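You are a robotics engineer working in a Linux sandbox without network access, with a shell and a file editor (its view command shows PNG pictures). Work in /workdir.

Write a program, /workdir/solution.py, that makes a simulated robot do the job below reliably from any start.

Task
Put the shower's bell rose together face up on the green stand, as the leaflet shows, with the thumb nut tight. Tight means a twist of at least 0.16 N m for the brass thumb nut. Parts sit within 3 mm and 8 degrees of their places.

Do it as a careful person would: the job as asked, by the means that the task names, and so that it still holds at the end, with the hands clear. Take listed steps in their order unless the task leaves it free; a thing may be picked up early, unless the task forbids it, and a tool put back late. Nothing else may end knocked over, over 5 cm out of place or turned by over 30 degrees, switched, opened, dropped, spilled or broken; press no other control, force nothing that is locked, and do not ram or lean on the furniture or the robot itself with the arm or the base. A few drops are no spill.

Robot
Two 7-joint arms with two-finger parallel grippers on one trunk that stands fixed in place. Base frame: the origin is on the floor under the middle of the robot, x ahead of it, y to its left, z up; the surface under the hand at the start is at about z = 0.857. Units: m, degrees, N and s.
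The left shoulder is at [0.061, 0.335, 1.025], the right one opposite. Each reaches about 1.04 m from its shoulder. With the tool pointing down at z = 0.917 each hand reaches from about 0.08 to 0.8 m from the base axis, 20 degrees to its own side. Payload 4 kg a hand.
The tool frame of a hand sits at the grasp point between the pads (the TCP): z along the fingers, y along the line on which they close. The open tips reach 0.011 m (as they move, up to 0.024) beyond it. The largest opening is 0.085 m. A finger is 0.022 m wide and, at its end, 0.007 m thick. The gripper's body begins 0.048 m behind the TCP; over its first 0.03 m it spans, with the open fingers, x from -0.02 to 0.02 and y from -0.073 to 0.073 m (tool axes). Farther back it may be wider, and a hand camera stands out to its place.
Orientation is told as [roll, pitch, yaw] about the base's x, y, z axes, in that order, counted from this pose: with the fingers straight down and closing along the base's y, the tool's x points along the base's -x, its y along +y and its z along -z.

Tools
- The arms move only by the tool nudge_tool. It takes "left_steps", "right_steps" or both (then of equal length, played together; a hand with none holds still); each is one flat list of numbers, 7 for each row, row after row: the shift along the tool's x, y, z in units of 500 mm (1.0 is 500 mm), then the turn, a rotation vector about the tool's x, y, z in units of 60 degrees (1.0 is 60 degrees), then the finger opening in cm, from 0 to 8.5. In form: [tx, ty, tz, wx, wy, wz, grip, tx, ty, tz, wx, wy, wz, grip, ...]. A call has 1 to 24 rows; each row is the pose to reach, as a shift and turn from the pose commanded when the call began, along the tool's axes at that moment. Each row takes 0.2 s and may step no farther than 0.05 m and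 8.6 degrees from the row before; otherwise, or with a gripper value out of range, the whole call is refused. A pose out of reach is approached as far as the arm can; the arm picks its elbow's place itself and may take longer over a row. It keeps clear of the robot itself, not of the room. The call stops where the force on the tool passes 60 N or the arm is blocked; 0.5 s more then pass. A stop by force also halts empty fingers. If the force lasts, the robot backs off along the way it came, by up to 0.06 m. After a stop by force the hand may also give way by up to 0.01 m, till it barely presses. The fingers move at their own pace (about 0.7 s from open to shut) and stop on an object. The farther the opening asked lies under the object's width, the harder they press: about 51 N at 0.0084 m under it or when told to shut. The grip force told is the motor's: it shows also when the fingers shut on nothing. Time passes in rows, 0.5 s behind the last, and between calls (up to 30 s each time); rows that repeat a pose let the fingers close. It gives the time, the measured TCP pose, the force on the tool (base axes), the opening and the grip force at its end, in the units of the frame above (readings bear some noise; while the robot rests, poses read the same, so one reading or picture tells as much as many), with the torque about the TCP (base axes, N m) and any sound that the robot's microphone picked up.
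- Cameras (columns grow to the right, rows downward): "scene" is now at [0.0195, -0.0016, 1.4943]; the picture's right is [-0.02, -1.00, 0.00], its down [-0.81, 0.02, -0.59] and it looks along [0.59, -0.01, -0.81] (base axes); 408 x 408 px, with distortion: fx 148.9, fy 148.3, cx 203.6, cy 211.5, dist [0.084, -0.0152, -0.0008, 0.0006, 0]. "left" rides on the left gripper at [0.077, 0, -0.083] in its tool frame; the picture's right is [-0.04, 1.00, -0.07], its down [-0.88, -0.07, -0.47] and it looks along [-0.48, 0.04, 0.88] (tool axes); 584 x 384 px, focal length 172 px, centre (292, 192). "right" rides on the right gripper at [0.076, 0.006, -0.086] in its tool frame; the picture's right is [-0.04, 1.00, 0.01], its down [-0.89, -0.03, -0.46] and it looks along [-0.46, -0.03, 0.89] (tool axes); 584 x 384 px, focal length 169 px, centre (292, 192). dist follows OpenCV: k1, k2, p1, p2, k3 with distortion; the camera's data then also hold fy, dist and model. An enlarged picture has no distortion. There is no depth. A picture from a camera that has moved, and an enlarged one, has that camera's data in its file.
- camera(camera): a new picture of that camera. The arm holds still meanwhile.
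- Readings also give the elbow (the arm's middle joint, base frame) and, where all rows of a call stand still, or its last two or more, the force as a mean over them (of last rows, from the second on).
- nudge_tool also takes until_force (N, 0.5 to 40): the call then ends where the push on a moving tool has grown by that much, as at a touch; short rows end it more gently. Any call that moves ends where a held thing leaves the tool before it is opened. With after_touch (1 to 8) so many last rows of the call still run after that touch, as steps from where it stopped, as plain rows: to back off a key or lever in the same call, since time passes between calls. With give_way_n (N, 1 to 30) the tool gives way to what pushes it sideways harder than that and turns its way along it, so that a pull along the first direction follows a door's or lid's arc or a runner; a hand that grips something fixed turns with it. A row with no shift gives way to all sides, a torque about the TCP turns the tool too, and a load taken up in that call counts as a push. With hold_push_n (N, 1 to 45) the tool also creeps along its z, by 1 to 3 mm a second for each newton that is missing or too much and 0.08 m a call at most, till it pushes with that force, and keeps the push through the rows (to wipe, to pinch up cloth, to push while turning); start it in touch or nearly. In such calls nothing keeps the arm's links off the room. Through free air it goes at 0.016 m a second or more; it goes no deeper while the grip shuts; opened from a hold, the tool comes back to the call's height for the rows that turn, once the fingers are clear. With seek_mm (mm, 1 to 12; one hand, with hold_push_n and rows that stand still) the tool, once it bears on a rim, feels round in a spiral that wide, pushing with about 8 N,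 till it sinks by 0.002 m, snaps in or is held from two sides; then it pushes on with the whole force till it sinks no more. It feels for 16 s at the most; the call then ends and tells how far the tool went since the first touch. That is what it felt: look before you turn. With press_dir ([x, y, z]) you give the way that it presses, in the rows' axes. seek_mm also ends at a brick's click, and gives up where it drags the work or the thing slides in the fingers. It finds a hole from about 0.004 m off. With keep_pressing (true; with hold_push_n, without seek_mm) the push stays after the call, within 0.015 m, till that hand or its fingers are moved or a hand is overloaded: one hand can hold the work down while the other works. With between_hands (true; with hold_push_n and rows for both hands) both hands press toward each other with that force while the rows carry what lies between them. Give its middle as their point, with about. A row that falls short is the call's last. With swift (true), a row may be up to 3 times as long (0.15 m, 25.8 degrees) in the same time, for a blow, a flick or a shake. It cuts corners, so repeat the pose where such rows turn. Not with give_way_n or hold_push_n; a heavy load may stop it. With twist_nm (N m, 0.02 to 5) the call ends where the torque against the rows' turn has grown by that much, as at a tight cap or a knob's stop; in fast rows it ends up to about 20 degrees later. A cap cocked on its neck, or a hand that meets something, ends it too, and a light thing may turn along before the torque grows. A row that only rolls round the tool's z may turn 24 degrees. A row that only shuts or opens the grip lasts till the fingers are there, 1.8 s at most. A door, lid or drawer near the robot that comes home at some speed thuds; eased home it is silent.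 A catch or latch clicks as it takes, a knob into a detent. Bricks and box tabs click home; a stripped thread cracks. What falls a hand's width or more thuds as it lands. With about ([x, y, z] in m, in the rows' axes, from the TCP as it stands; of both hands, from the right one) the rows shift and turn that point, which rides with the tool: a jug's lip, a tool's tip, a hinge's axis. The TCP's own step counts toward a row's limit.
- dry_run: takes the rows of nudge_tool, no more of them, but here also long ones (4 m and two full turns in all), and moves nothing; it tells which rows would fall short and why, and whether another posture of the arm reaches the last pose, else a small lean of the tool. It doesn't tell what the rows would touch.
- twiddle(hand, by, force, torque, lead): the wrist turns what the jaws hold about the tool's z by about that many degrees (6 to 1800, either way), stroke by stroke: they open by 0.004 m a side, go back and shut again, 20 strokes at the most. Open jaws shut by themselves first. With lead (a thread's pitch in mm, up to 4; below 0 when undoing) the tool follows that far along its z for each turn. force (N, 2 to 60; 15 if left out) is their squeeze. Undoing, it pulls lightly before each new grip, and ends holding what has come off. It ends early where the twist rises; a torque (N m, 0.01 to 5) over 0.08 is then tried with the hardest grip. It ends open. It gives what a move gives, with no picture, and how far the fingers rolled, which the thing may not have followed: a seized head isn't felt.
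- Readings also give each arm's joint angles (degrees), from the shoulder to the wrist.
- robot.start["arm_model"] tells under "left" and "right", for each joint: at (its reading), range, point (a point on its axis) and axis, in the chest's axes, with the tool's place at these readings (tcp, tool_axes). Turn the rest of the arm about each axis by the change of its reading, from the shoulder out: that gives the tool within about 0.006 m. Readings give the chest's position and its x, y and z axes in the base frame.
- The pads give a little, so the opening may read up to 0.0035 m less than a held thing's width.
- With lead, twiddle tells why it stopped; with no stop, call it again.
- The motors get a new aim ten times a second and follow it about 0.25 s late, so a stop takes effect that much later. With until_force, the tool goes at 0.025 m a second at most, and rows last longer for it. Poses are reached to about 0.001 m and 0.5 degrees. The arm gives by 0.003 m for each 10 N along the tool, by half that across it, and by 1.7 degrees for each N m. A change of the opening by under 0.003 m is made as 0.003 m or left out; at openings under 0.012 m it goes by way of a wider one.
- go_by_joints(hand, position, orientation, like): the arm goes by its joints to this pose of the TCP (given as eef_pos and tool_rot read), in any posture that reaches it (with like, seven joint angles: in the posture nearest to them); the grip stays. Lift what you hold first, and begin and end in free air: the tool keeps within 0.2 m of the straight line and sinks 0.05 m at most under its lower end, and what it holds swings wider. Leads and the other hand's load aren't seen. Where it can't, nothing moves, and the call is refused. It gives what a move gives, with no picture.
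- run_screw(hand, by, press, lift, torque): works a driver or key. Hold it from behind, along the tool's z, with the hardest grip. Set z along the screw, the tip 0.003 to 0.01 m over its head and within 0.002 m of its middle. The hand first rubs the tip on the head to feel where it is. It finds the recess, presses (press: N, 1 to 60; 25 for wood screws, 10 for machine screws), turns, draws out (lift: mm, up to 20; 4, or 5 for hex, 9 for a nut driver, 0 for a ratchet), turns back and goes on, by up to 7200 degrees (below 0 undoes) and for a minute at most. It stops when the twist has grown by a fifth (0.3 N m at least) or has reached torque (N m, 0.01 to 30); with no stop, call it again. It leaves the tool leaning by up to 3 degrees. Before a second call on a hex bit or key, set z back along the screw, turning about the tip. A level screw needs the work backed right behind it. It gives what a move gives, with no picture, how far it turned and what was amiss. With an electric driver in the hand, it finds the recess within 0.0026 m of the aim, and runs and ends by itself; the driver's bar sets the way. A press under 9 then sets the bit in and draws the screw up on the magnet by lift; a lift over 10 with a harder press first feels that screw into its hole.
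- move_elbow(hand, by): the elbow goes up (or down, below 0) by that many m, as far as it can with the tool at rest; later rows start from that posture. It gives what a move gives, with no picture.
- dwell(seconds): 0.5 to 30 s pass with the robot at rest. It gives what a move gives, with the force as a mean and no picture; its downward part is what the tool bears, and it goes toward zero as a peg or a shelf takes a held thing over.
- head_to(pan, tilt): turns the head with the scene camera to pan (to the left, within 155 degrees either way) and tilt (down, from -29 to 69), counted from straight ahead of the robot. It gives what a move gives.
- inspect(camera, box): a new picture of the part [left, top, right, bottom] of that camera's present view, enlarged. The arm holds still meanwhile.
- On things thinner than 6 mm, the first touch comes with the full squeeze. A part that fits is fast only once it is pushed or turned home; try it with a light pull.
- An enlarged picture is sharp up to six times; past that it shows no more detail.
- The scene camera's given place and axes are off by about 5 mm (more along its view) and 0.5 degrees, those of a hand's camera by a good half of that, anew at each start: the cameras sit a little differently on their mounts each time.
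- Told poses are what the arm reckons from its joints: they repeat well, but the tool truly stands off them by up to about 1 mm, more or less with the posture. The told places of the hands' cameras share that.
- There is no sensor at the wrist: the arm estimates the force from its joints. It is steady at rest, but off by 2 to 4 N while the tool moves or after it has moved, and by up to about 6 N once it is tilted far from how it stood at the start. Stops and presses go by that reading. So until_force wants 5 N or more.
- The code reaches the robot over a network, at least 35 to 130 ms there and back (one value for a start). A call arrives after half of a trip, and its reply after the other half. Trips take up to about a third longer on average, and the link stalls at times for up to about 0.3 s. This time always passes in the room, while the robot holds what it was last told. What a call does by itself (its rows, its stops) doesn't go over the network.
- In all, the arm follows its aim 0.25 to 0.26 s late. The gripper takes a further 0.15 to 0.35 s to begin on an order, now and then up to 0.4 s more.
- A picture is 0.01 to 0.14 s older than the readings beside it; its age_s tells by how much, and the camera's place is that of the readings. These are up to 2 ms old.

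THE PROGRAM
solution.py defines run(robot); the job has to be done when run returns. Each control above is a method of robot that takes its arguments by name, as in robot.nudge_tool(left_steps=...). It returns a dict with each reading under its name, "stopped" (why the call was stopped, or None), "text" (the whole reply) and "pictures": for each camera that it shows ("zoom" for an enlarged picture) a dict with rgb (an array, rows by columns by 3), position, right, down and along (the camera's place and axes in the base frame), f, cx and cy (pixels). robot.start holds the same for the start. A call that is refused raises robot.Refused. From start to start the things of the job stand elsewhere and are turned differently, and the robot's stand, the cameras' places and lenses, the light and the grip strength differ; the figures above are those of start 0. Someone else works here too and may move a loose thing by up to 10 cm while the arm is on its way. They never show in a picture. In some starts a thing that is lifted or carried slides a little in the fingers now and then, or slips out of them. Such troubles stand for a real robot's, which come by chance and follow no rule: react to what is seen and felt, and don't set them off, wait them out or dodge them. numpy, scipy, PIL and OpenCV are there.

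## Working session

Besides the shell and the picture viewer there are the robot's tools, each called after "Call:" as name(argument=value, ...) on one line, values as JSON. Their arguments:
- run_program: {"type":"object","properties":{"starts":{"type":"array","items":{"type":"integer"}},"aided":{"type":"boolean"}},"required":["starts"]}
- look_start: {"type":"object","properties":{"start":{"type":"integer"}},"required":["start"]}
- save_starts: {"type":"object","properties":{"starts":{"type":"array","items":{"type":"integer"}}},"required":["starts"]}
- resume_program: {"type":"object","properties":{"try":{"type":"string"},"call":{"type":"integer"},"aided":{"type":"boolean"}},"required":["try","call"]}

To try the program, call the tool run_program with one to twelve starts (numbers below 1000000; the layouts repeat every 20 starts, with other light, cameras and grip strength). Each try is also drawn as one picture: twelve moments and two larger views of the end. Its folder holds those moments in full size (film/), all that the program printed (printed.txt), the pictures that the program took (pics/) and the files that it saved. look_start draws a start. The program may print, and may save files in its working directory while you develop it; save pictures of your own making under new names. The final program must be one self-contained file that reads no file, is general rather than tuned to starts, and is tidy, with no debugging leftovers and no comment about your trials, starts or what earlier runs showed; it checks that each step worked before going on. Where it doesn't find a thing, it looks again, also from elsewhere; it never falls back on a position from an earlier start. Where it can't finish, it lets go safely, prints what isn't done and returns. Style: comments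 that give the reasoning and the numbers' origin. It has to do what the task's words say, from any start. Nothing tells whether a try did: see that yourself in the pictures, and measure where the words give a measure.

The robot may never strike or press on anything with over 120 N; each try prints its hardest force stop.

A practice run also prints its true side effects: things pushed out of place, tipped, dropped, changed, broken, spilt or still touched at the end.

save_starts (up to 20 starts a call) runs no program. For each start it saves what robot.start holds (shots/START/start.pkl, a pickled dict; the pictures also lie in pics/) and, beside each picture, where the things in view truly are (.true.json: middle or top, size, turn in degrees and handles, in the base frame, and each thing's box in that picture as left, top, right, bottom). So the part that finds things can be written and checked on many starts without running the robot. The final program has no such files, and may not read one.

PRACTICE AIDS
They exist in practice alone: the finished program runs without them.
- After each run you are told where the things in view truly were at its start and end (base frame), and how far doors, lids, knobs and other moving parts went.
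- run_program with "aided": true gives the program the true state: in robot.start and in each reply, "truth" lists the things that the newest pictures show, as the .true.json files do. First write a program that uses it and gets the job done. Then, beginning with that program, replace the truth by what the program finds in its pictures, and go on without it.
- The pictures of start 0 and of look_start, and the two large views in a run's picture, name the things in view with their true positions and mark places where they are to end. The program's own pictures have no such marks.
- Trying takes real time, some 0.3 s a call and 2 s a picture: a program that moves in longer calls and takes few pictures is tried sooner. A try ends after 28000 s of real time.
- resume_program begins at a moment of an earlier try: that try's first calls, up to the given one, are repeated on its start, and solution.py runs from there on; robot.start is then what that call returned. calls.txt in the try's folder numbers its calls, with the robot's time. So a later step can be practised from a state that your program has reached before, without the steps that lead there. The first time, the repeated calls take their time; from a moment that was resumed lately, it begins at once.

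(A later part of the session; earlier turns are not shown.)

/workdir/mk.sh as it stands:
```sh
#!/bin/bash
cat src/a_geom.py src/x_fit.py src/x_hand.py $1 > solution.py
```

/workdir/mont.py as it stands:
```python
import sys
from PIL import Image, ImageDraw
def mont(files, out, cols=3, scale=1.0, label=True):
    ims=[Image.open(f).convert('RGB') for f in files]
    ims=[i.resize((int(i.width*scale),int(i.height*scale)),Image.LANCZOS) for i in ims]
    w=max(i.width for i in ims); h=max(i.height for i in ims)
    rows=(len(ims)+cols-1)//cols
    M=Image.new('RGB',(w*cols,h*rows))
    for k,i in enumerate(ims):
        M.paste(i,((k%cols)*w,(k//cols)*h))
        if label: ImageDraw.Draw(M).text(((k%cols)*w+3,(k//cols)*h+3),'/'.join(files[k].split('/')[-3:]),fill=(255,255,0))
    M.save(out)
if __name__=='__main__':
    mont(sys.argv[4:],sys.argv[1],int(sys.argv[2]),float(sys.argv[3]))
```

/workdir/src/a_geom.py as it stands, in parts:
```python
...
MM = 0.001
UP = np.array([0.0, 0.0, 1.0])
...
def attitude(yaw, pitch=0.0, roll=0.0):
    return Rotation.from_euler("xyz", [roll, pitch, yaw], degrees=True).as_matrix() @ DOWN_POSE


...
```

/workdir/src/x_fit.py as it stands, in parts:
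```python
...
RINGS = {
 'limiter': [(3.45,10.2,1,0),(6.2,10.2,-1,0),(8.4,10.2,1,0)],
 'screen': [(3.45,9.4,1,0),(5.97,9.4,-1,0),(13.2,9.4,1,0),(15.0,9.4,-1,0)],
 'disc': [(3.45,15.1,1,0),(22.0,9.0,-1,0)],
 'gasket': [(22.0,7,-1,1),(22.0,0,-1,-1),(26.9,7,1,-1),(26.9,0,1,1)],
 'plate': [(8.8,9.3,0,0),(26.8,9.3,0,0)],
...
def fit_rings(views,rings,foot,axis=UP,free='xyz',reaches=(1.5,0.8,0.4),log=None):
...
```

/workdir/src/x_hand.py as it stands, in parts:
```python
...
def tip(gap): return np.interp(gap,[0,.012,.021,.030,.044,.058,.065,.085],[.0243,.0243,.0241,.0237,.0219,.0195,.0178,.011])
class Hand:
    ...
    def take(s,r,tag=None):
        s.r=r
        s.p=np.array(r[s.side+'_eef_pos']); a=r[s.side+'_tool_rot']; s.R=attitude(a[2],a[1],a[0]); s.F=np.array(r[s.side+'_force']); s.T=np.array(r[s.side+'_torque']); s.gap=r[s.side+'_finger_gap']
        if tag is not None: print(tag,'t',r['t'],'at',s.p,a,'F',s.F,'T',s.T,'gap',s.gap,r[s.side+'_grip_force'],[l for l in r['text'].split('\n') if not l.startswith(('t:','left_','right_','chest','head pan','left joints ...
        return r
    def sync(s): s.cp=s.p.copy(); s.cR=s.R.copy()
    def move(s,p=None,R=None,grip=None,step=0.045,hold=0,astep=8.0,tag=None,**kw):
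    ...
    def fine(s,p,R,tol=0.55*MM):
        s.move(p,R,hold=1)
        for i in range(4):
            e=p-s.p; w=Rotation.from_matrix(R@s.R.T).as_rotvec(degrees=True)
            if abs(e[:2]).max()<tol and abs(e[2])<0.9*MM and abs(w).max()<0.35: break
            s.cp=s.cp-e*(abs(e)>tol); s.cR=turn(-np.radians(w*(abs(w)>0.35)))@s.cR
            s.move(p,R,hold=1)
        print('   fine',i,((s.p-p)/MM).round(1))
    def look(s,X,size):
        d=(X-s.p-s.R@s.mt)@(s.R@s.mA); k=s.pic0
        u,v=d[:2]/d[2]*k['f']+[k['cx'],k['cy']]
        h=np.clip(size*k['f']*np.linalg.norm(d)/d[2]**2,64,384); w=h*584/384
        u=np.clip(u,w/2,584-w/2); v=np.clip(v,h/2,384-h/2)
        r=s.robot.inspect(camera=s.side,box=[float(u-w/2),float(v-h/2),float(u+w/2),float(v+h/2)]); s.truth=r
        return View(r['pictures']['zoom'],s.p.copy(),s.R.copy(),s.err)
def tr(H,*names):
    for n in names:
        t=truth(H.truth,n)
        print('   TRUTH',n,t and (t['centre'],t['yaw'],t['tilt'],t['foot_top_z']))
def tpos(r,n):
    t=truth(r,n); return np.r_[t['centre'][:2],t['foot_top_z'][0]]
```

View /tmp/m.png

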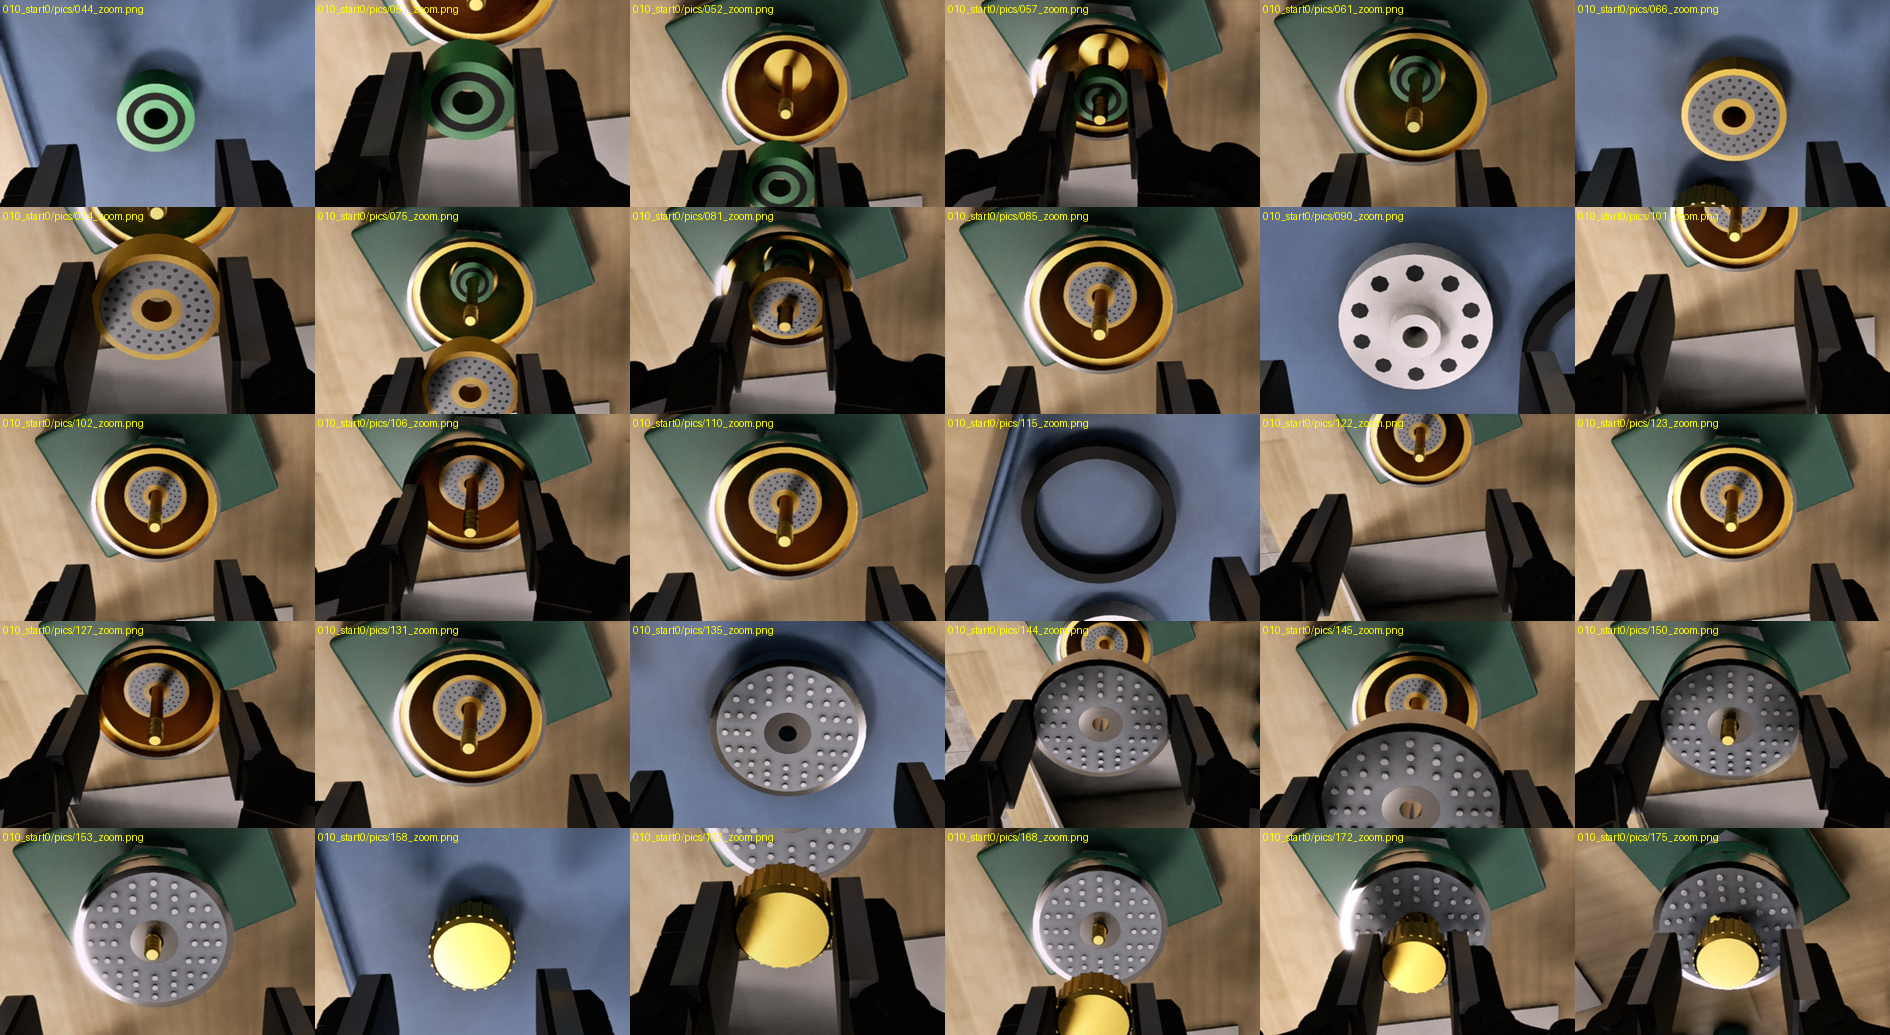

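```bash
cd /workdir; sed -n '60,82p' runs/010_start0/calls.txt | tr '\n' ';'; cat > e8.py <<'EOF'
def run(robot):
    H=Hand(robot,'right'); H.err=np.array([ 0.00021,  0.00071,  0.    , -0.00246, -0.00112,  0.00536])
    X=np.array([0.40815,0.16589,0.8635]); R=attitude(-45)
    H.move([H.cp[0],H.cp[1],1.01]); H.move([X[0],X[1],0.99],R,grip=5.4); H.move(X+UP*0.06,hold=3)
    H.fine(X+UP*(2*MM+tip(0.044)),R)
    for g in (3.9,3.4):
        H.move(grip=g,hold=3,tag='grip'); v=H.look(X+UP*0.01,0.06); tr(H,'disc')
        for k in range(2):
            H.move(H.cp+UP*0.015,step=0.005,tag='up'); v=H.look(H.p-UP*0.015,0.06); tr(H,'disc')
        H.move(X+UP*(2*MM+tip(0.044)),step=0.005); H.move(grip=5.4,hold=3)
    H.move(H.cp+UP*0.05)
    X=np.array([0.4603,0.1972,0.8635]); R=attitude(-150)
    H.move(X+UP*0.07,R,grip=6.4)
    H.fine(X+UP*(1.5*MM+tip(0.052)),R)
    for g in (5.2,4.8,4.4):
        H.move(grip=g,hold=3,tag='grip'); v=H.look(X+UP*0.01,0.075); tr(H,'gasket')
        H.move(H.cp+UP*0.015,step=0.005,tag='up'); v=H.look(H.p-UP*0.015,0.075); tr(H,'gasket')
        H.move(X+UP*(1.5*MM+tip(0.052)),step=0.005); H.move(grip=6.4,hold=3)
EOF
./mk.sh e8.py
```

```text
60 90.5 s inspect;61 90.6 s inspect;62 91.4 s nudge_tool;63 92.4 s nudge_tool;64 93.3 s nudge_tool;65 96.3 s nudge_tool;66 96.4 s inspect;67 98.1 s nudge_tool;68 99.7 s nudge_tool;69 99.8 s inspect;70 100.5 s nudge_tool;71 103.0 s nudge_tool;72 104.5 s nudge_tool;73 104.6 s inspect;74 105.6 s nudge_tool;75 106.5 s nudge_tool;76 107.5 s nudge_tool;77 108.4 s nudge_tool;78 110.2 s nudge_tool;79 111.5 s nudge_tool;80 112.8 s nudge_tool;81 116.3 s nudge_tool;82 116.4 s inspect;
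```

Call:
resume_program(try="010_start0", call=68, aided=true)

```text
start 0: the program ran to its end; ended at 155 s after 46 calls; force stops 0; side effects: none; picture: runs/011_start0/film.png
truly, at the start (base frame, m): green holding stand middle [0.469, -0.172, 0.873], turned -157.0 degrees; chrome bell middle [0.492, -0.001, 0.903], turned 131.0 degrees; green flow limiter middle [0.401, -0.011, 0.868], turned -156.0 degrees; yellow grit screen middle [0.401, 0.099, 0.867], turned 52.0 degrees; white spreader disc middle [0.408, 0.166, 0.87], turned -47.0 degrees; black rubber gasket middle [0.46, 0.197, 0.866], turned 100.0 degrees; grey nozzle plate middle [0.481, 0.104, 0.867], turned 40.0 degrees; brass thumb nut middle [0.391, 0.061, 0.871], turned 31.0 degrees; blue parts board middle [0.442, 0.084, 0.863], turned -83.0 degrees; comb middle [0.65, 0.108, 0.86], turned -102.0 degrees; empty bulb box middle [0.675, 0.253, 0.935], turned -94.0 degrees; nail brush middle [0.604, -0.037, 0.872], turned 90.0 degrees; mini shower gel bottle flip top middle [0.619, -0.208, 0.931], turned to -0.0 degrees (shut 0.0, open 150.0); mini shower gel bottle flip top middle [0.62, -0.257, 0.931], turned to -0.0 degrees (shut 0.0, open 150.0); empty soap pack middle [0.642, -0.133, 0.878], turned -65.0 degrees; mini shower gel bottle flip top middle [0.626, -0.307, 0.931], turned to -0.0 degrees (shut 0.0, open 150.0)
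truly, at the end (base frame, m): green holding stand middle [0.469, -0.172, 0.873], turned -157.0 degrees; chrome bell middle [0.468, -0.172, 0.917], turned 144.0 degrees; green flow limiter middle [0.468, -0.172, 0.91], turned -156.0 degrees; yellow grit screen middle [0.468, -0.172, 0.919], turned 52.0 degrees; white spreader disc middle [0.409, 0.165, 0.87], turned -46.0 degrees; black rubber gasket middle [0.464, 0.204, 0.866], turned 98.0 degrees; grey nozzle plate middle [0.483, 0.104, 0.867], turned 39.0 degrees; brass thumb nut middle [0.393, 0.062, 0.871], turned 31.0 degrees; blue parts board middle [0.443, 0.084, 0.863], turned -84.0 degrees; comb middle [0.65, 0.108, 0.86], turned -102.0 degrees; empty bulb box middle [0.675, 0.253, 0.935], turned -94.0 degrees; nail brush middle [0.604, -0.037, 0.872], turned 90.0 degrees; left top bench drawer middle [0.533, -0.013, 0.685], slid to 0.0 (shut 0.0, open 0.4); teal guest towel middle [0.568, 0.691, 1.289], its own corners [[0.607, 0.554, 1.169], [0.574, 0.807, 1.178], [0.546, 0.822, 1.17], [0.559, 0.566, 1.179]], 14% lying open; left second bench drawer middle [0.533, -0.013, 0.507], slid to 0.0 (shut 0.0, open 0.4)
truly, parts that move: mini shower gel bottle flip top turns from 0 (shut) to 150 (open) degrees: -0 at the start, -0 to -0 on the way, -0 at the end; mini shower gel bottle flip top turns from 0 (shut) to 150 (open) degrees: -0 at the start, -0 to -0 on the way, -0 at the end; mini shower gel bottle flip top turns from 0 (shut) to 150 (open) degrees: -0 at the start, -0 to -0 on the way, -0 at the end; mini shower gel bottle flip top turns from 0 (shut) to 150 (open) degrees: -0 at the start, -0 to -0 on the way, -0 at the end; left top bench drawer slides from 0 (shut) to 400 (open) mm: 0 at the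 start, 0 to 0 on the way, 0 at the end; left second bench drawer slides from 0 (shut) to 400 (open) mm: 0 at the start, 0 to 0 on the way, 0 at the end
   fine 3 [ 0.   0.2 -0.7]
grip t 112.0 at [0.4081 0.1661 0.8866] [-0.2, 0.1, -45.1] F [-1.9  0.5 -0.5] T [-0.05 -0.39 -0.08] gap 0.0428 20.1 []
   TRUTH disc ([0.409, 0.165, 0.871], -46.0, 0, [0.863, 0.878])
up t 113.4 at [0.408  0.1662 0.902 ] [-0.1, 0.1, -45.1] F [-0.7  1.4 -1.1] T [-0.35 -0.04 -0.03] gap 0.0428 19.3 []
   TRUTH disc ([0.409, 0.165, 0.886], -46.0, 0, [0.879, 0.894])
up t 114.9 at [0.4078 0.1655 0.9162] [-0.2, 0.1, -45.1] F [-2.1  0.6 -1.4] T [-0.06 -0.42 -0.04] gap 0.0428 20.0 []
   TRUTH disc ([0.408, 0.164, 0.9], -46.0, 0, [0.893, 0.908])
grip t 120.7 at [0.4081 0.1662 0.8867] [-0.2, 0.1, -45.1] F [-1.4  0.6  0.5] T [-0.23 -0.14  0.02] gap 0.0428 49.5 []
   TRUTH disc ([0.408, 0.165, 0.87], -46.0, 0, [0.863, 0.878])
up t 122.1 at [0.4082 0.1663 0.9021] [-0.1, 0.1, -45.1] F [-0.5 -0.4  0. ] T [ 0.03 -0.2  -0.3 ] gap 0.0428 50.5 []
   TRUTH disc ([0.408, 0.165, 0.886], -46.0, 0, [0.878, 0.893])
up t 123.5 at [0.4084 0.1665 0.917 ] [-0.1, 0.1, -45.1] F [-1.3  0.4 -0.3] T [ 0.   -0.19 -0.24] gap 0.0428 49.7 []
   TRUTH disc ([0.409, 0.165, 0.901], -46.0, 0, [0.893, 0.908])
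   fine 1 [-0.2 -0.1  0.7]
grip t 135.6 at [0.4601 0.1971 0.8862] [0.0, 0.0, -150.2] F [ 0.5  1.4 -0.1] T [-0.13  0.01 -0.13] gap 0.0528 0.6 []
   TRUTH gasket ([0.466, 0.201, 0.866], 98.0, 0, [0.863, 0.87])
up t 137.0 at [0.4599 0.1969 0.9011] [-0.1, 0.1, -150.2] F [ 0.5  1.1 -0.4] T [-0.12  0.1  -0.34] gap 0.0524 0.1 []
   TRUTH gasket ([0.466, 0.201, 0.866], 98.0, 0, [0.863, 0.87])
grip t 142.6 at [0.4605 0.1973 0.8911] [-0.3, 0.2, -150.2] F [ 0.1 -0.7  2.2] T [ 0.03  0.02 -0.04] gap 0.0488 0.4 []
   TRUTH gasket ([0.465, 0.203, 0.867], 98.0, 2, [0.863, 0.872])
up t 144.0 at [0.4607 0.1973 0.9013] [-0.1, 0.1, -150.2] F [-1.4 -0.5 -1.2] T [ 0.12 -0.38 -0.27] gap 0.0488 0.1 []
   TRUTH gasket ([0.465, 0.203, 0.866], 98.0, 0, [0.863, 0.87])
grip t 150.0 at [0.4608 0.1979 0.8916] [-0.7, 0.3, -150.1] F [-1.4 -0.9  2.8] T [-0.03 -0.17 -0.03] gap 0.0448 0.1 []
   TRUTH gasket ([0.464, 0.205, 0.866], 98.0, 0, [0.863, 0.87])
up t 151.4 at [0.4606 0.197  0.901 ] [0.0, 0.3, -150.1] F [-0.8 -0.1  0.5] T [0.   0.   0.01] gap 0.0448 0.1 []
   TRUTH gasket ([0.464, 0.204, 0.866], 98.0, 0, [0.863, 0.87])
```

```bash
cd /workdir; python3 mont.py /tmp/m.png 4 0.75 $(ls runs/011_start0/pics/*_zoom.png | tail -12)
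```

```text
(no output)
```

View /tmp/m.png

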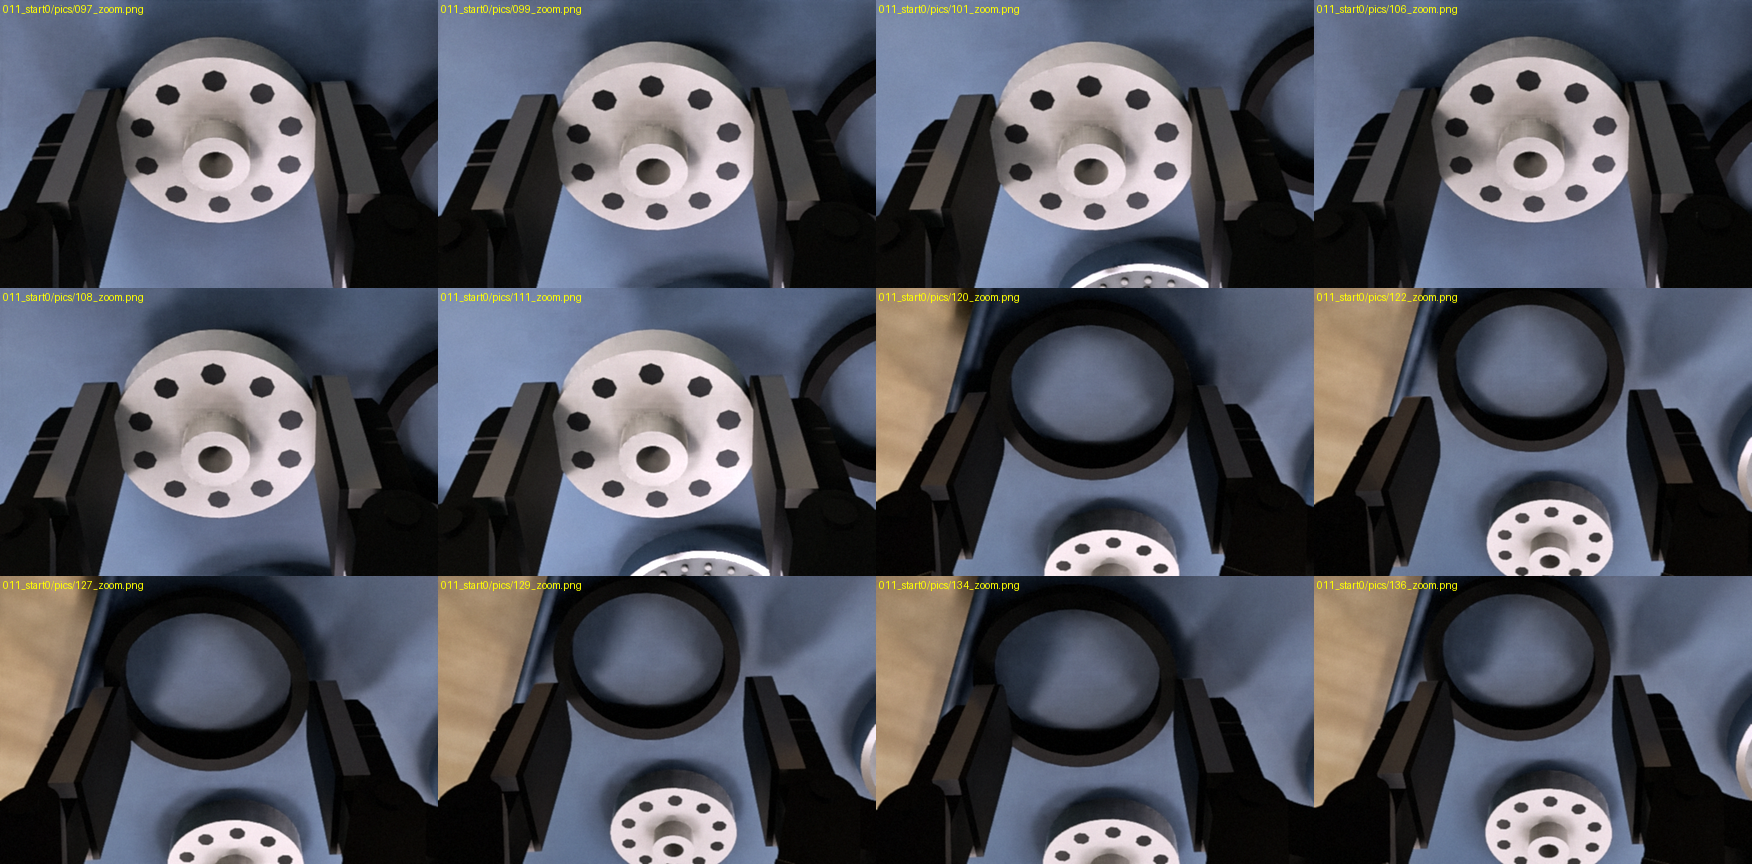

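```bash
cd /workdir; cat > e9.py <<'EOF'
def run(robot):
    H=Hand(robot,'right'); L=Hand(robot,'left'); H.err=np.array([ 0.00021,  0.00071,  0.    , -0.00246, -0.00112,  0.00536])
    X=np.array([0.4603,0.1972,0.8635]); R=attitude(-100)
    H.move([H.cp[0],H.cp[1],1.01]); H.move([0.42,0.10,1.0],attitude(-90),grip=4.4,hold=2)
    L.take(robot.go_by_joints(hand='left',position=[0.42,0.35,1.06],orientation=[0,-55,-90])); L.sync()
    L.move([0.42,0.22,1.02],hold=3)
    v=L.look(H.p,0.09); pickle.dump((v.__dict__,H.p,H.R,H.gap),open('fing.pkl','wb'))
    L.move([0.42,0.36,0.96],hold=3)
    H.move([X[0],X[1],0.99],R); H.move(X+UP*0.07,R,grip=6.2,hold=3)
    v=H.look(X,0.075); tr(H,'gasket')
    for g in (5.1,4.8,4.4):
        H.fine(X+UP*(1.5*MM+tip(0.052)),R)
        H.move(grip=g,hold=3,tag='grip'); v=H.look(X+UP*0.01,0.075); tr(H,'gasket')
        H.move(H.cp+UP*0.015,step=0.005,tag='up'); v=H.look(H.p-UP*0.015,0.075); tr(H,'gasket'); L.look(H.p-UP*0.015,0.06)
        H.move(X+UP*(1.5*MM+tip(0.052)),step=0.005,tag='down'); H.move(grip=6.2,hold=3)
EOF
./mk.sh e9.py
```

```text
(no output)
```

Call:
resume_program(try="010_start0", call=68, aided=true)

```text
start 0: the program ran to its end; ended at 155 s after 44 calls; force stops 0; side effects: none; picture: runs/012_start0/film.png
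truly, at the start (base frame, m): green holding stand middle [0.469, -0.172, 0.873], turned -157.0 degrees; chrome bell middle [0.492, -0.001, 0.903], turned 131.0 degrees; green flow limiter middle [0.401, -0.011, 0.868], turned -156.0 degrees; yellow grit screen middle [0.401, 0.099, 0.867], turned 52.0 degrees; white spreader disc middle [0.408, 0.166, 0.87], turned -47.0 degrees; black rubber gasket middle [0.46, 0.197, 0.866], turned 100.0 degrees; grey nozzle plate middle [0.481, 0.104, 0.867], turned 40.0 degrees; brass thumb nut middle [0.391, 0.061, 0.871], turned 31.0 degrees; blue parts board middle [0.442, 0.084, 0.863], turned -83.0 degrees; comb middle [0.65, 0.108, 0.86], turned -102.0 degrees; empty bulb box middle [0.675, 0.253, 0.935], turned -94.0 degrees; nail brush middle [0.604, -0.037, 0.872], turned 90.0 degrees; mini shower gel bottle flip top middle [0.619, -0.208, 0.931], turned to -0.0 degrees (shut 0.0, open 150.0); mini shower gel bottle flip top middle [0.62, -0.257, 0.931], turned to -0.0 degrees (shut 0.0, open 150.0); empty soap pack middle [0.642, -0.133, 0.878], turned -65.0 degrees; mini shower gel bottle flip top middle [0.626, -0.307, 0.931], turned to -0.0 degrees (shut 0.0, open 150.0)
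truly, at the end (base frame, m): green holding stand middle [0.469, -0.172, 0.873], turned -157.0 degrees; chrome bell middle [0.468, -0.172, 0.917], turned 144.0 degrees; yellow grit screen middle [0.468, -0.172, 0.919], turned 52.0 degrees; white spreader disc middle [0.408, 0.166, 0.87], turned -47.0 degrees; black rubber gasket middle [0.459, 0.199, 0.866], turned 102.0 degrees; grey nozzle plate middle [0.481, 0.104, 0.867], turned 40.0 degrees; brass thumb nut middle [0.391, 0.061, 0.871], turned 31.0 degrees; blue parts board middle [0.442, 0.084, 0.863], turned -83.0 degrees; comb middle [0.65, 0.108, 0.86], turned -102.0 degrees; empty bulb box middle [0.675, 0.253, 0.935], turned -94.0 degrees; nail brush middle [0.604, -0.037, 0.872], turned 90.0 degrees; left top bench drawer middle [0.533, -0.013, 0.685], slid to 0.0 (shut 0.0, open 0.4); empty soap pack middle [0.642, -0.133, 0.878], turned -65.0 degrees; mini shower gel bottle middle [0.619, -0.208, 0.891], turned -85.0 degrees; mini shower gel bottle flip top middle [0.619, -0.208, 0.931], turned to -0.0 degrees (shut 0.0, open 150.0); left second bench drawer middle [0.533, -0.013, 0.507], slid to 0.0 (shut 0.0, open 0.4)
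truly, parts that move: mini shower gel bottle flip top turns from 0 (shut) to 150 (open) degrees: -0 at the start, -0 to -0 on the way, -0 at the end; mini shower gel bottle flip top turns from 0 (shut) to 150 (open) degrees: -0 at the start, -0 to -0 on the way, -0 at the end; mini shower gel bottle flip top turns from 0 (shut) to 150 (open) degrees: -0 at the start, -0 to -0 on the way, -0 at the end; left top bench drawer slides from 0 (shut) to 400 (open) mm: 0 at the start, 0 to 0 on the way, 0 at the end; mini shower gel bottle flip top turns from 0 (shut) to 150 (open) degrees: -0 at the start, -0 to -0 on the way, -0 at the end; left second bench drawer slides from 0 (shut) to 400 (open) mm: 0 at the start, 0 to 0 on the way, 0 at the end
   TRUTH gasket ([0.46, 0.197, 0.866], 100.0, 0, [0.863, 0.87])
   fine 2 [-0.4  0.   0.2]
grip t 126.9 at [0.4599 0.1972 0.8856] [-0.1, 0.1, -100.2] F [-0.8  1.  -0.1] T [-0.32 -0.02  0.  ] gap 0.0516 0.7 []
   TRUTH gasket ([0.459, 0.197, 0.867], 100.0, 0, [0.863, 0.87])
up t 128.4 at [0.4597 0.1973 0.9005] [-0.1, 0.1, -100.2] F [-1.1  1.3  0.2] T [-0.28 -0.19 -0.26] gap 0.0508 0.1 []
   TRUTH gasket ([0.459, 0.197, 0.866], 100.0, 0, [0.863, 0.87])
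down t 129.9 at [0.4604 0.1971 0.8905] [-0.2, 0.3, -100.2] F [-0.4 -0.2  7. ] T [-0.19 -0.1  -0.02] gap 0.0512 1.4 []
   fine 3 [-0.8  0.3 -0.4]
grip t 138.7 at [0.4596 0.1976 0.8853] [0.3, 0.2, -100.2] F [-0.7  1.   0.7] T [-0.07 -0.25 -0.29] gap 0.0484 1.4 []
   TRUTH gasket ([0.459, 0.197, 0.866], 101.0, 0, [0.863, 0.87])
up t 140.1 at [0.4595 0.1974 0.9003] [0.3, 0.2, -100.2] F [-1.2  0.6  0.6] T [-0.15 -0.28 -0.2 ] gap 0.048 0.0 []
   TRUTH gasket ([0.459, 0.198, 0.866], 101.0, 0, [0.863, 0.87])
down t 141.6 at [0.4602 0.1979 0.8914] [0.2, 0.3, -100.2] F [-2.1 -0.8  7.5] T [-0.43 -0.01  0.17] gap 0.0484 1.3 []
   fine 3 [-0.3 -0.1  0.7]
grip t 149.7 at [0.46   0.1971 0.8863] [0.2, 0.1, -100.2] F [-1.9  0.7  0.6] T [-0.18 -0.36 -0.27] gap 0.0444 1.3 []
   TRUTH gasket ([0.46, 0.198, 0.866], 102.0, 0, [0.863, 0.87])
up t 151.1 at [0.4597 0.1968 0.9007] [0.2, 0.1, -100.2] F [-0.8  1.7  0.1] T [-0.27 -0.31 -0.2 ] gap 0.044 0.1 []
   TRUTH gasket ([0.459, 0.199, 0.866], 102.0, 0, [0.863, 0.87])
down t 152.6 at [0.4603 0.1971 0.8921] [0.2, 0.3, -100.2] F [-0.4 -0.4  8.6] T [-0.03  0.13  0.1 ] gap 0.0444 1.0 []
```

```bash
cd /workdir; python3 mont.py /tmp/m.png 4 0.75 $(ls runs/012_start0/pics/*_zoom.png | tail -11)
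```

```text
(no output)
```

View /tmp/m.png

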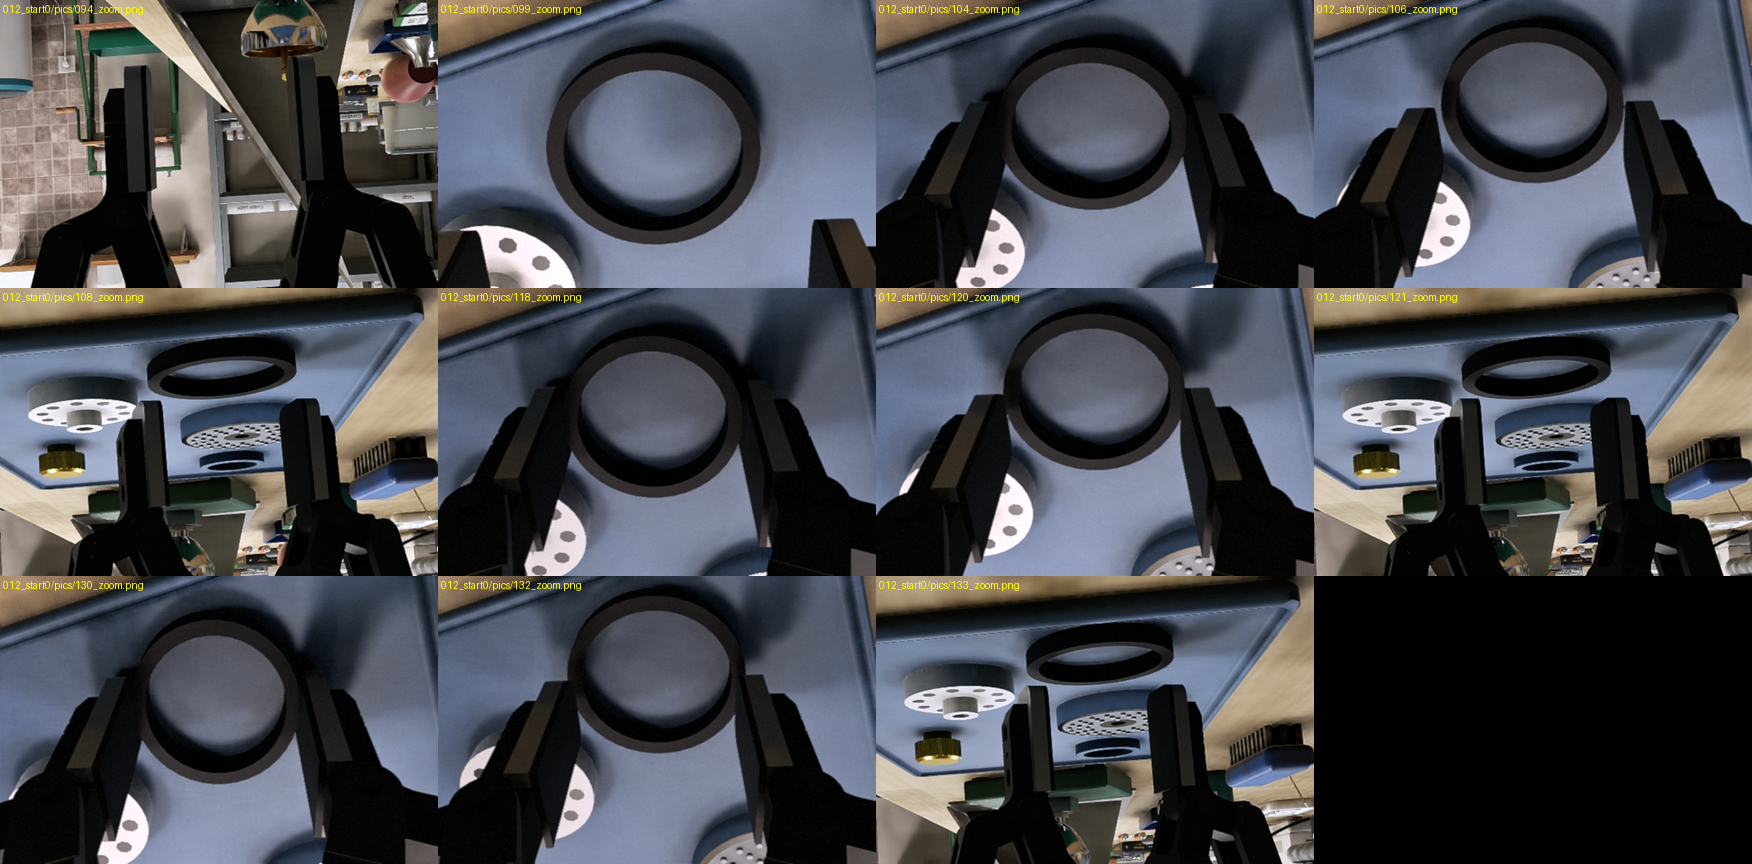

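```bash
cd /workdir; cat > e10.py <<'EOF'
RINGS['gasket']=[(22.0,7,-1,1),(22.0,0,-1,-1),(26.9,7,1,-1),(26.9,0,1,1)]
def run(robot):
    H=Hand(robot,'right'); L=Hand(robot,'left'); H.err=np.array([ 0.00021,  0.00071,  0.    , -0.00246, -0.00112,  0.00536])
    B=np.array([0.46875,-0.1725,0.8775])
    X=np.array([0.40815,0.16589,0.8635]); R=attitude(-135)
    H.move([H.cp[0],H.cp[1],1.01]); H.move([X[0],X[1],0.99],R,grip=5.2); H.move(X+UP*0.06,hold=3)
    H.fine(X+UP*(1.5*MM+tip(0.044)),R); H.move(grip=0,hold=3,tag='grip'); off=H.R.T@(X-H.p); off[1]=0
    H.move(H.cp+UP*0.03,step=0.01); H.move([H.cp[0],H.cp[1],0.99],step=0.03); R=attitude(-90)
    H.move(B+UP*0.09-R@off,R,step=0.03); H.fine(B+UP*0.083-R@off,R)
    H.move(B+UP*59.5*MM-R@off,step=0.002,until_force=6,tag='down'); H.move(grip=4.8,hold=3,tag='open'); H.move(H.cp+UP*0.05,step=0.02,hold=2)
    v=H.look(B+UP*0.06,0.08); tr(H,'disc','bell')
    X=np.array([0.4603,0.1972,0.8635]); R=attitude(-90)
    L.take(robot.go_by_joints(hand='left',position=[0.42,0.40,1.06],orientation=[0,-55,-90])); L.sync()
    L.move([0.42,0.36,0.96],hold=3)
    G=X-R[:,1]*0.0235
    H.move([G[0],G[1],0.99],R,grip=1.8); H.move(G+UP*0.07,R,hold=3)
    v=H.look(X,0.075); tr(H,'gasket')
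    H.fine(G+UP*(2*MM+tip(0.005)),R)
    H.move(grip=0,hold=3,tag='grip'); v=H.look(X+UP*0.005,0.075); tr(H,'gasket'); off=H.R.T@(X-H.p)
    H.move(H.cp+UP*0.02,step=0.005,tag='up',hold=3); v=H.look(H.p+H.R@off,0.075); tr(H,'gasket'); L.look(H.p+H.R@off,0.06)
    H.move([H.cp[0],H.cp[1],0.99],step=0.03); H.move(B+UP*0.09-R@off,R,step=0.03,hold=3,tag='over');  v=H.look(H.p+H.R@off,0.075); tr(H,'gasket')
    pickle.dump((v.__dict__,H.p,H.R,off),open('g.pkl','wb'))
    H.fine(B+UP*0.066-R@off,R); v=H.look(H.p+H.R@off,0.075); tr(H,'gasket')
    H.move(B+UP*58.5*MM-R@off,step=0.002,until_force=6,tag='down'); v=H.look(H.p+H.R@off,0.075); tr(H,'gasket')
    H.move(grip=1.3,hold=3,tag='open');  v=H.look(H.p+H.R@off,0.075); tr(H,'gasket'); H.move(H.cp+UP*0.05,step=0.02,hold=2)
    v=H.look(B+UP*0.06,0.08); tr(H,'gasket','bell')
EOF
./mk.sh e10.py
```

```text
(no output)
```

Call:
resume_program(try="010_start0", call=68, aided=true)

```text
start 0: the program ran to its end; ended at 160 s after 41 calls; force stops 0; side effects: none; picture: runs/013_start0/film.png
truly, at the start (base frame, m): green holding stand middle [0.469, -0.172, 0.873], turned -157.0 degrees; chrome bell middle [0.492, -0.001, 0.903], turned 131.0 degrees; green flow limiter middle [0.401, -0.011, 0.868], turned -156.0 degrees; yellow grit screen middle [0.401, 0.099, 0.867], turned 52.0 degrees; white spreader disc middle [0.408, 0.166, 0.87], turned -47.0 degrees; black rubber gasket middle [0.46, 0.197, 0.866], turned 100.0 degrees; grey nozzle plate middle [0.481, 0.104, 0.867], turned 40.0 degrees; brass thumb nut middle [0.391, 0.061, 0.871], turned 31.0 degrees; blue parts board middle [0.442, 0.084, 0.863], turned -83.0 degrees; comb middle [0.65, 0.108, 0.86], turned -102.0 degrees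; empty bulb box middle [0.675, 0.253, 0.935], turned -94.0 degrees; nail brush middle [0.604, -0.037, 0.872], turned 90.0 degrees; mini shower gel bottle flip top middle [0.619, -0.208, 0.931], turned to -0.0 degrees (shut 0.0, open 150.0); mini shower gel bottle flip top middle [0.62, -0.257, 0.931], turned to -0.0 degrees (shut 0.0, open 150.0); empty soap pack middle [0.642, -0.133, 0.878], turned -65.0 degrees; mini shower gel bottle flip top middle [0.626, -0.307, 0.931], turned to -0.0 degrees (shut 0.0, open 150.0)
truly, at the end (base frame, m): green holding stand middle [0.469, -0.172, 0.873], turned -157.0 degrees; chrome bell middle [0.468, -0.172, 0.917], turned 144.0 degrees; white spreader disc middle [0.468, -0.172, 0.931], turned 1.0 degrees; black rubber gasket middle [0.468, -0.173, 0.936], turned 93.0 degrees; grey nozzle plate middle [0.481, 0.104, 0.867], turned 40.0 degrees; brass thumb nut middle [0.391, 0.061, 0.871], turned 31.0 degrees; mini shower gel bottle flip top middle [0.619, -0.208, 0.931], turned to -0.0 degrees (shut 0.0, open 150.0); mini shower gel bottle flip top middle [0.62, -0.257, 0.931], turned to -0.0 degrees (shut 0.0, open 150.0); mini shower gel bottle middle [0.619, -0.208, 0.891], turned -85.0 degrees; mini shower gel bottle middle [0.621, -0.257, 0.891], turned -85.0 degrees; mini shower gel bottle flip top middle [0.626, -0.307, 0.931], turned to -0.0 degrees (shut 0.0, open 150.0); empty soap pack middle [0.642, -0.133, 0.878], turned -65.0 degrees; nail brush middle [0.604, -0.037, 0.872], turned 90.0 degrees; mini shower gel bottle middle [0.627, -0.307, 0.891], turned -85.0 degrees; empty bulb box middle [0.675, 0.253, 0.935], turned -94.0 degrees; blue parts board middle [0.442, 0.084, 0.863], turned -83.0 degrees
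truly, parts that move: mini shower gel bottle flip top turns from 0 (shut) to 150 (open) degrees: -0 at the start, -0 to -0 on the way, -0 at the end; mini shower gel bottle flip top turns from 0 (shut) to 150 (open) degrees: -0 at the start, -0 to -0 on the way, -0 at the end; mini shower gel bottle flip top turns from 0 (shut) to 150 (open) degrees: -0 at the start, -0 to -0 on the way, -0 at the end; left top bench drawer slides from 0 (shut) to 400 (open) mm: 0 at the start, 0 to 0 on the way, 0 at the end; mini shower gel bottle flip top turns from 0 (shut) to 150 (open) degrees: -0 at the start, -0 to -0 on the way, -0 at the end; left second bench drawer slides from 0 (shut) to 400 (open) mm: 0 at the start, 0 to 0 on the way, 0 at the end
   fine 1 [-0.3 -0.5  0.1]
grip t 108.2 at [0.4079 0.1655 0.8871] [-0.1, 0.3, -135.1] F [-1.3  0.2  1.5] T [-0.24 -0.12 -0.23] gap 0.0428 50.6 []
   fine 1 [ 0.  -0.5 -0.3]
down t 118.6 at [ 0.4692 -0.1723  0.9609] [0.1, 0.0, -90.2] F [-1.9  1.   0.6] T [-0.31 -0.36  0.14] gap 0.0428 50.6 []
open t 120.3 at [ 0.4691 -0.1722  0.9609] [0.1, 0.0, -90.2] F [-1.7  1.1  0.5] T [-0.3  -0.35  0.15] gap 0.0484 0.0 []
   TRUTH disc ([0.468, -0.172, 0.931], 1.0, 0, [0.924, 0.939])
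   TRUTH bell ([0.468, -0.172, 0.917], 144.0, 0, [0.877, 0.957])
   TRUTH gasket ([0.46, 0.197, 0.866], 100.0, 0, [0.863, 0.87])
   fine 1 [-0.2  0.4  0.3]
grip t 145.5 at [0.4366 0.1976 0.8902] [0.2, 0.0, -90.2] F [-0.8  1.2  0. ] T [-0.12 -0.06 -0.12] gap 0.0068 50.3 []
   TRUTH gasket ([0.459, 0.197, 0.867], 99.0, 1, [0.863, 0.871])
up t 147.7 at [0.4363 0.1971 0.9102] [0.2, 0.0, -90.2] F [ 0.   1.7 -0.7] T [-0.23  0.16 -0.17] gap 0.0068 50.3 []
   TRUTH gasket ([0.459, 0.197, 0.887], 99.0, 1, [0.883, 0.891])
over t 152.8 at [ 0.4438 -0.1718  0.9942] [0.1, 0.0, -90.2] F [-1.3 -0.4  0.8] T [ 0.09 -0.07 -0.07] gap 0.0064 50.2 []
   TRUTH gasket ([0.467, -0.172, 0.971], 94.0, 1, [0.967, 0.975])
   fine 1 [ 0.4 -0.1 -0.1]
   TRUTH gasket ([0.468, -0.173, 0.947], 94.0, 1, [0.943, 0.95])
down t 156.2 at [ 0.4452 -0.1724  0.9622] [0.1, 0.0, -90.2] F [-2.   0.4 -0.1] T [-0.35 -0.26  0.06] gap 0.0064 50.0 []
   TRUTH gasket ([0.468, -0.173, 0.939], 94.0, 1, [0.935, 0.943])
open t 158.2 at [ 0.4452 -0.1724  0.9623] [0.1, 0.0, -90.2] F [-2.   0.4  0. ] T [-0.34 -0.28  0.08] gap 0.0128 0.0 []
   TRUTH gasket ([0.468, -0.173, 0.936], 93.0, 0, [0.933, 0.94])
   TRUTH gasket ([0.468, -0.173, 0.936], 93.0, 0, [0.933, 0.94])
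   TRUTH bell ([0.468, -0.172, 0.917], 144.0, 0, [0.877, 0.957])
```

```bash
cd /workdir; python3 mont.py /tmp/m.png 4 0.8 $(ls runs/013_start0/pics/*_zoom.png | tail -10)
```

```text
(no output)
```

View /tmp/m.png

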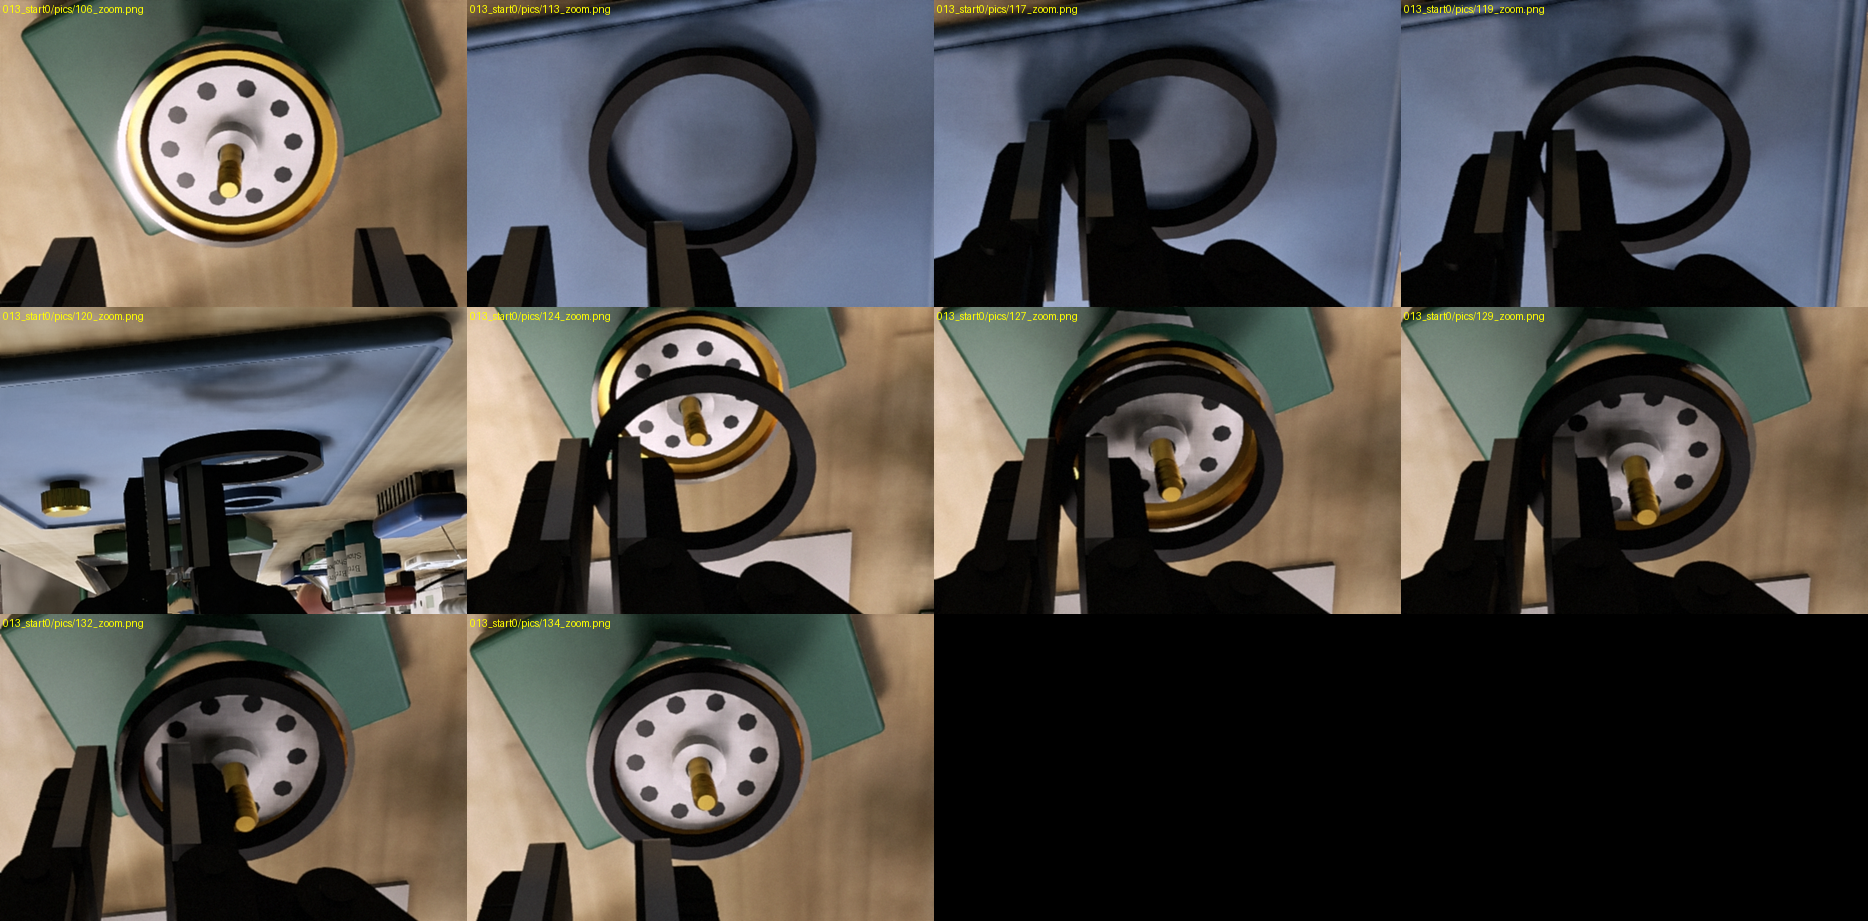

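```bash
cd /workdir; tail -2 runs/013_start0/calls.txt; cat > e11.py <<'EOF'
P0={'plate':(0.481,0.104),'nut':(0.391,0.061)}
SPEC={'plate':(58.8,9.3,1.5,-135,62),'nut':(24,15.6,7,-90,75)}
def run(robot):
    H=Hand(robot,'right'); L=Hand(robot,'left'); H.err=np.array([ 0.00021,  0.00071,  0.    , -0.00246, -0.00112,  0.00536])
    B=np.array([0.46875,-0.1725,0.8775])
    L.move([0.42,0.42,1.15])
    for n in P0:
        dia,ht,low,yaw,rel=SPEC[n]; R=attitude(yaw); X=np.r_[P0[n],0.8635]
        H.move([H.cp[0],H.cp[1],1.01]); H.move([X[0],X[1],0.99],R,grip=dia/10+1.0); H.move(X+UP*0.06,hold=3)
        v=H.look(X,dia*MM*1.4); X,ax,q=fit_rings([v],RINGS[n],X,log=n)
        H.fine(X+UP*(low*MM+tip(dia*MM)),R)
        H.move(grip=0,hold=3,tag='grip'); off=H.R.T@(X-H.p)
        H.move(H.cp+UP*0.03,step=0.01); H.move([H.cp[0],H.cp[1],0.99],step=0.03); R=attitude(-90)
        H.move(B+UP*0.13-R@off,R,step=0.03,hold=3)
        v=H.look(H.p+H.R@off+UP*ht*MM,dia*MM*1.4); tr(H,n)
        X2,ax,q=fit_rings([v],RINGS[n],H.p+H.R@off,free='xyzab',log='in hand')
        print('off',off/MM,H.R.T@(X2-H.p)/MM); off=H.R.T@(X2-H.p)
        v=H.look(B+UP*0.07,0.09); tr(H,'bell'); B,ax,q=fit_rings([v],RINGS['tip'],B,free='xy',log='tip')
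        H.move(B+UP*0.09-R@off,R); H.fine(B+UP*0.083-R@off,R)
        H.move(B+UP*(rel-2)*MM-R@off,step=0.002,until_force=6,tag='down'); print('foot',(H.p+H.R@off-B)/MM)
        v=H.look(B+UP*0.07,0.08); tr(H,n,'bell')
        if n=='nut':
          for k in range(4):
            r=H.take(robot.twiddle(hand='right',by=1800,force=15,torque=0.22,lead=1.0),'twiddle'); H.sync(); H.grip=H.gap*100
            v=H.look(B+UP*0.07,0.08); tr(H,n,'plate','gasket','bell','stand'); fit_rings([v],RINGS[n],tpos(H.truth,'nut'),log='nut')
            if len(r['text'].split('\n'))>23: print(r['text']); print(r['stopped'])
        else: H.move(grip=dia/10+0.4,hold=3,tag='open')
        H.move(H.cp+UP*0.05,step=0.02,hold=2)
        v=H.look(B+UP*0.06,0.08); tr(H,n,'bell')
EOF
./mk.sh e11.py
```

```text
108 159.9 s nudge_tool
109 159.9 s inspect
```

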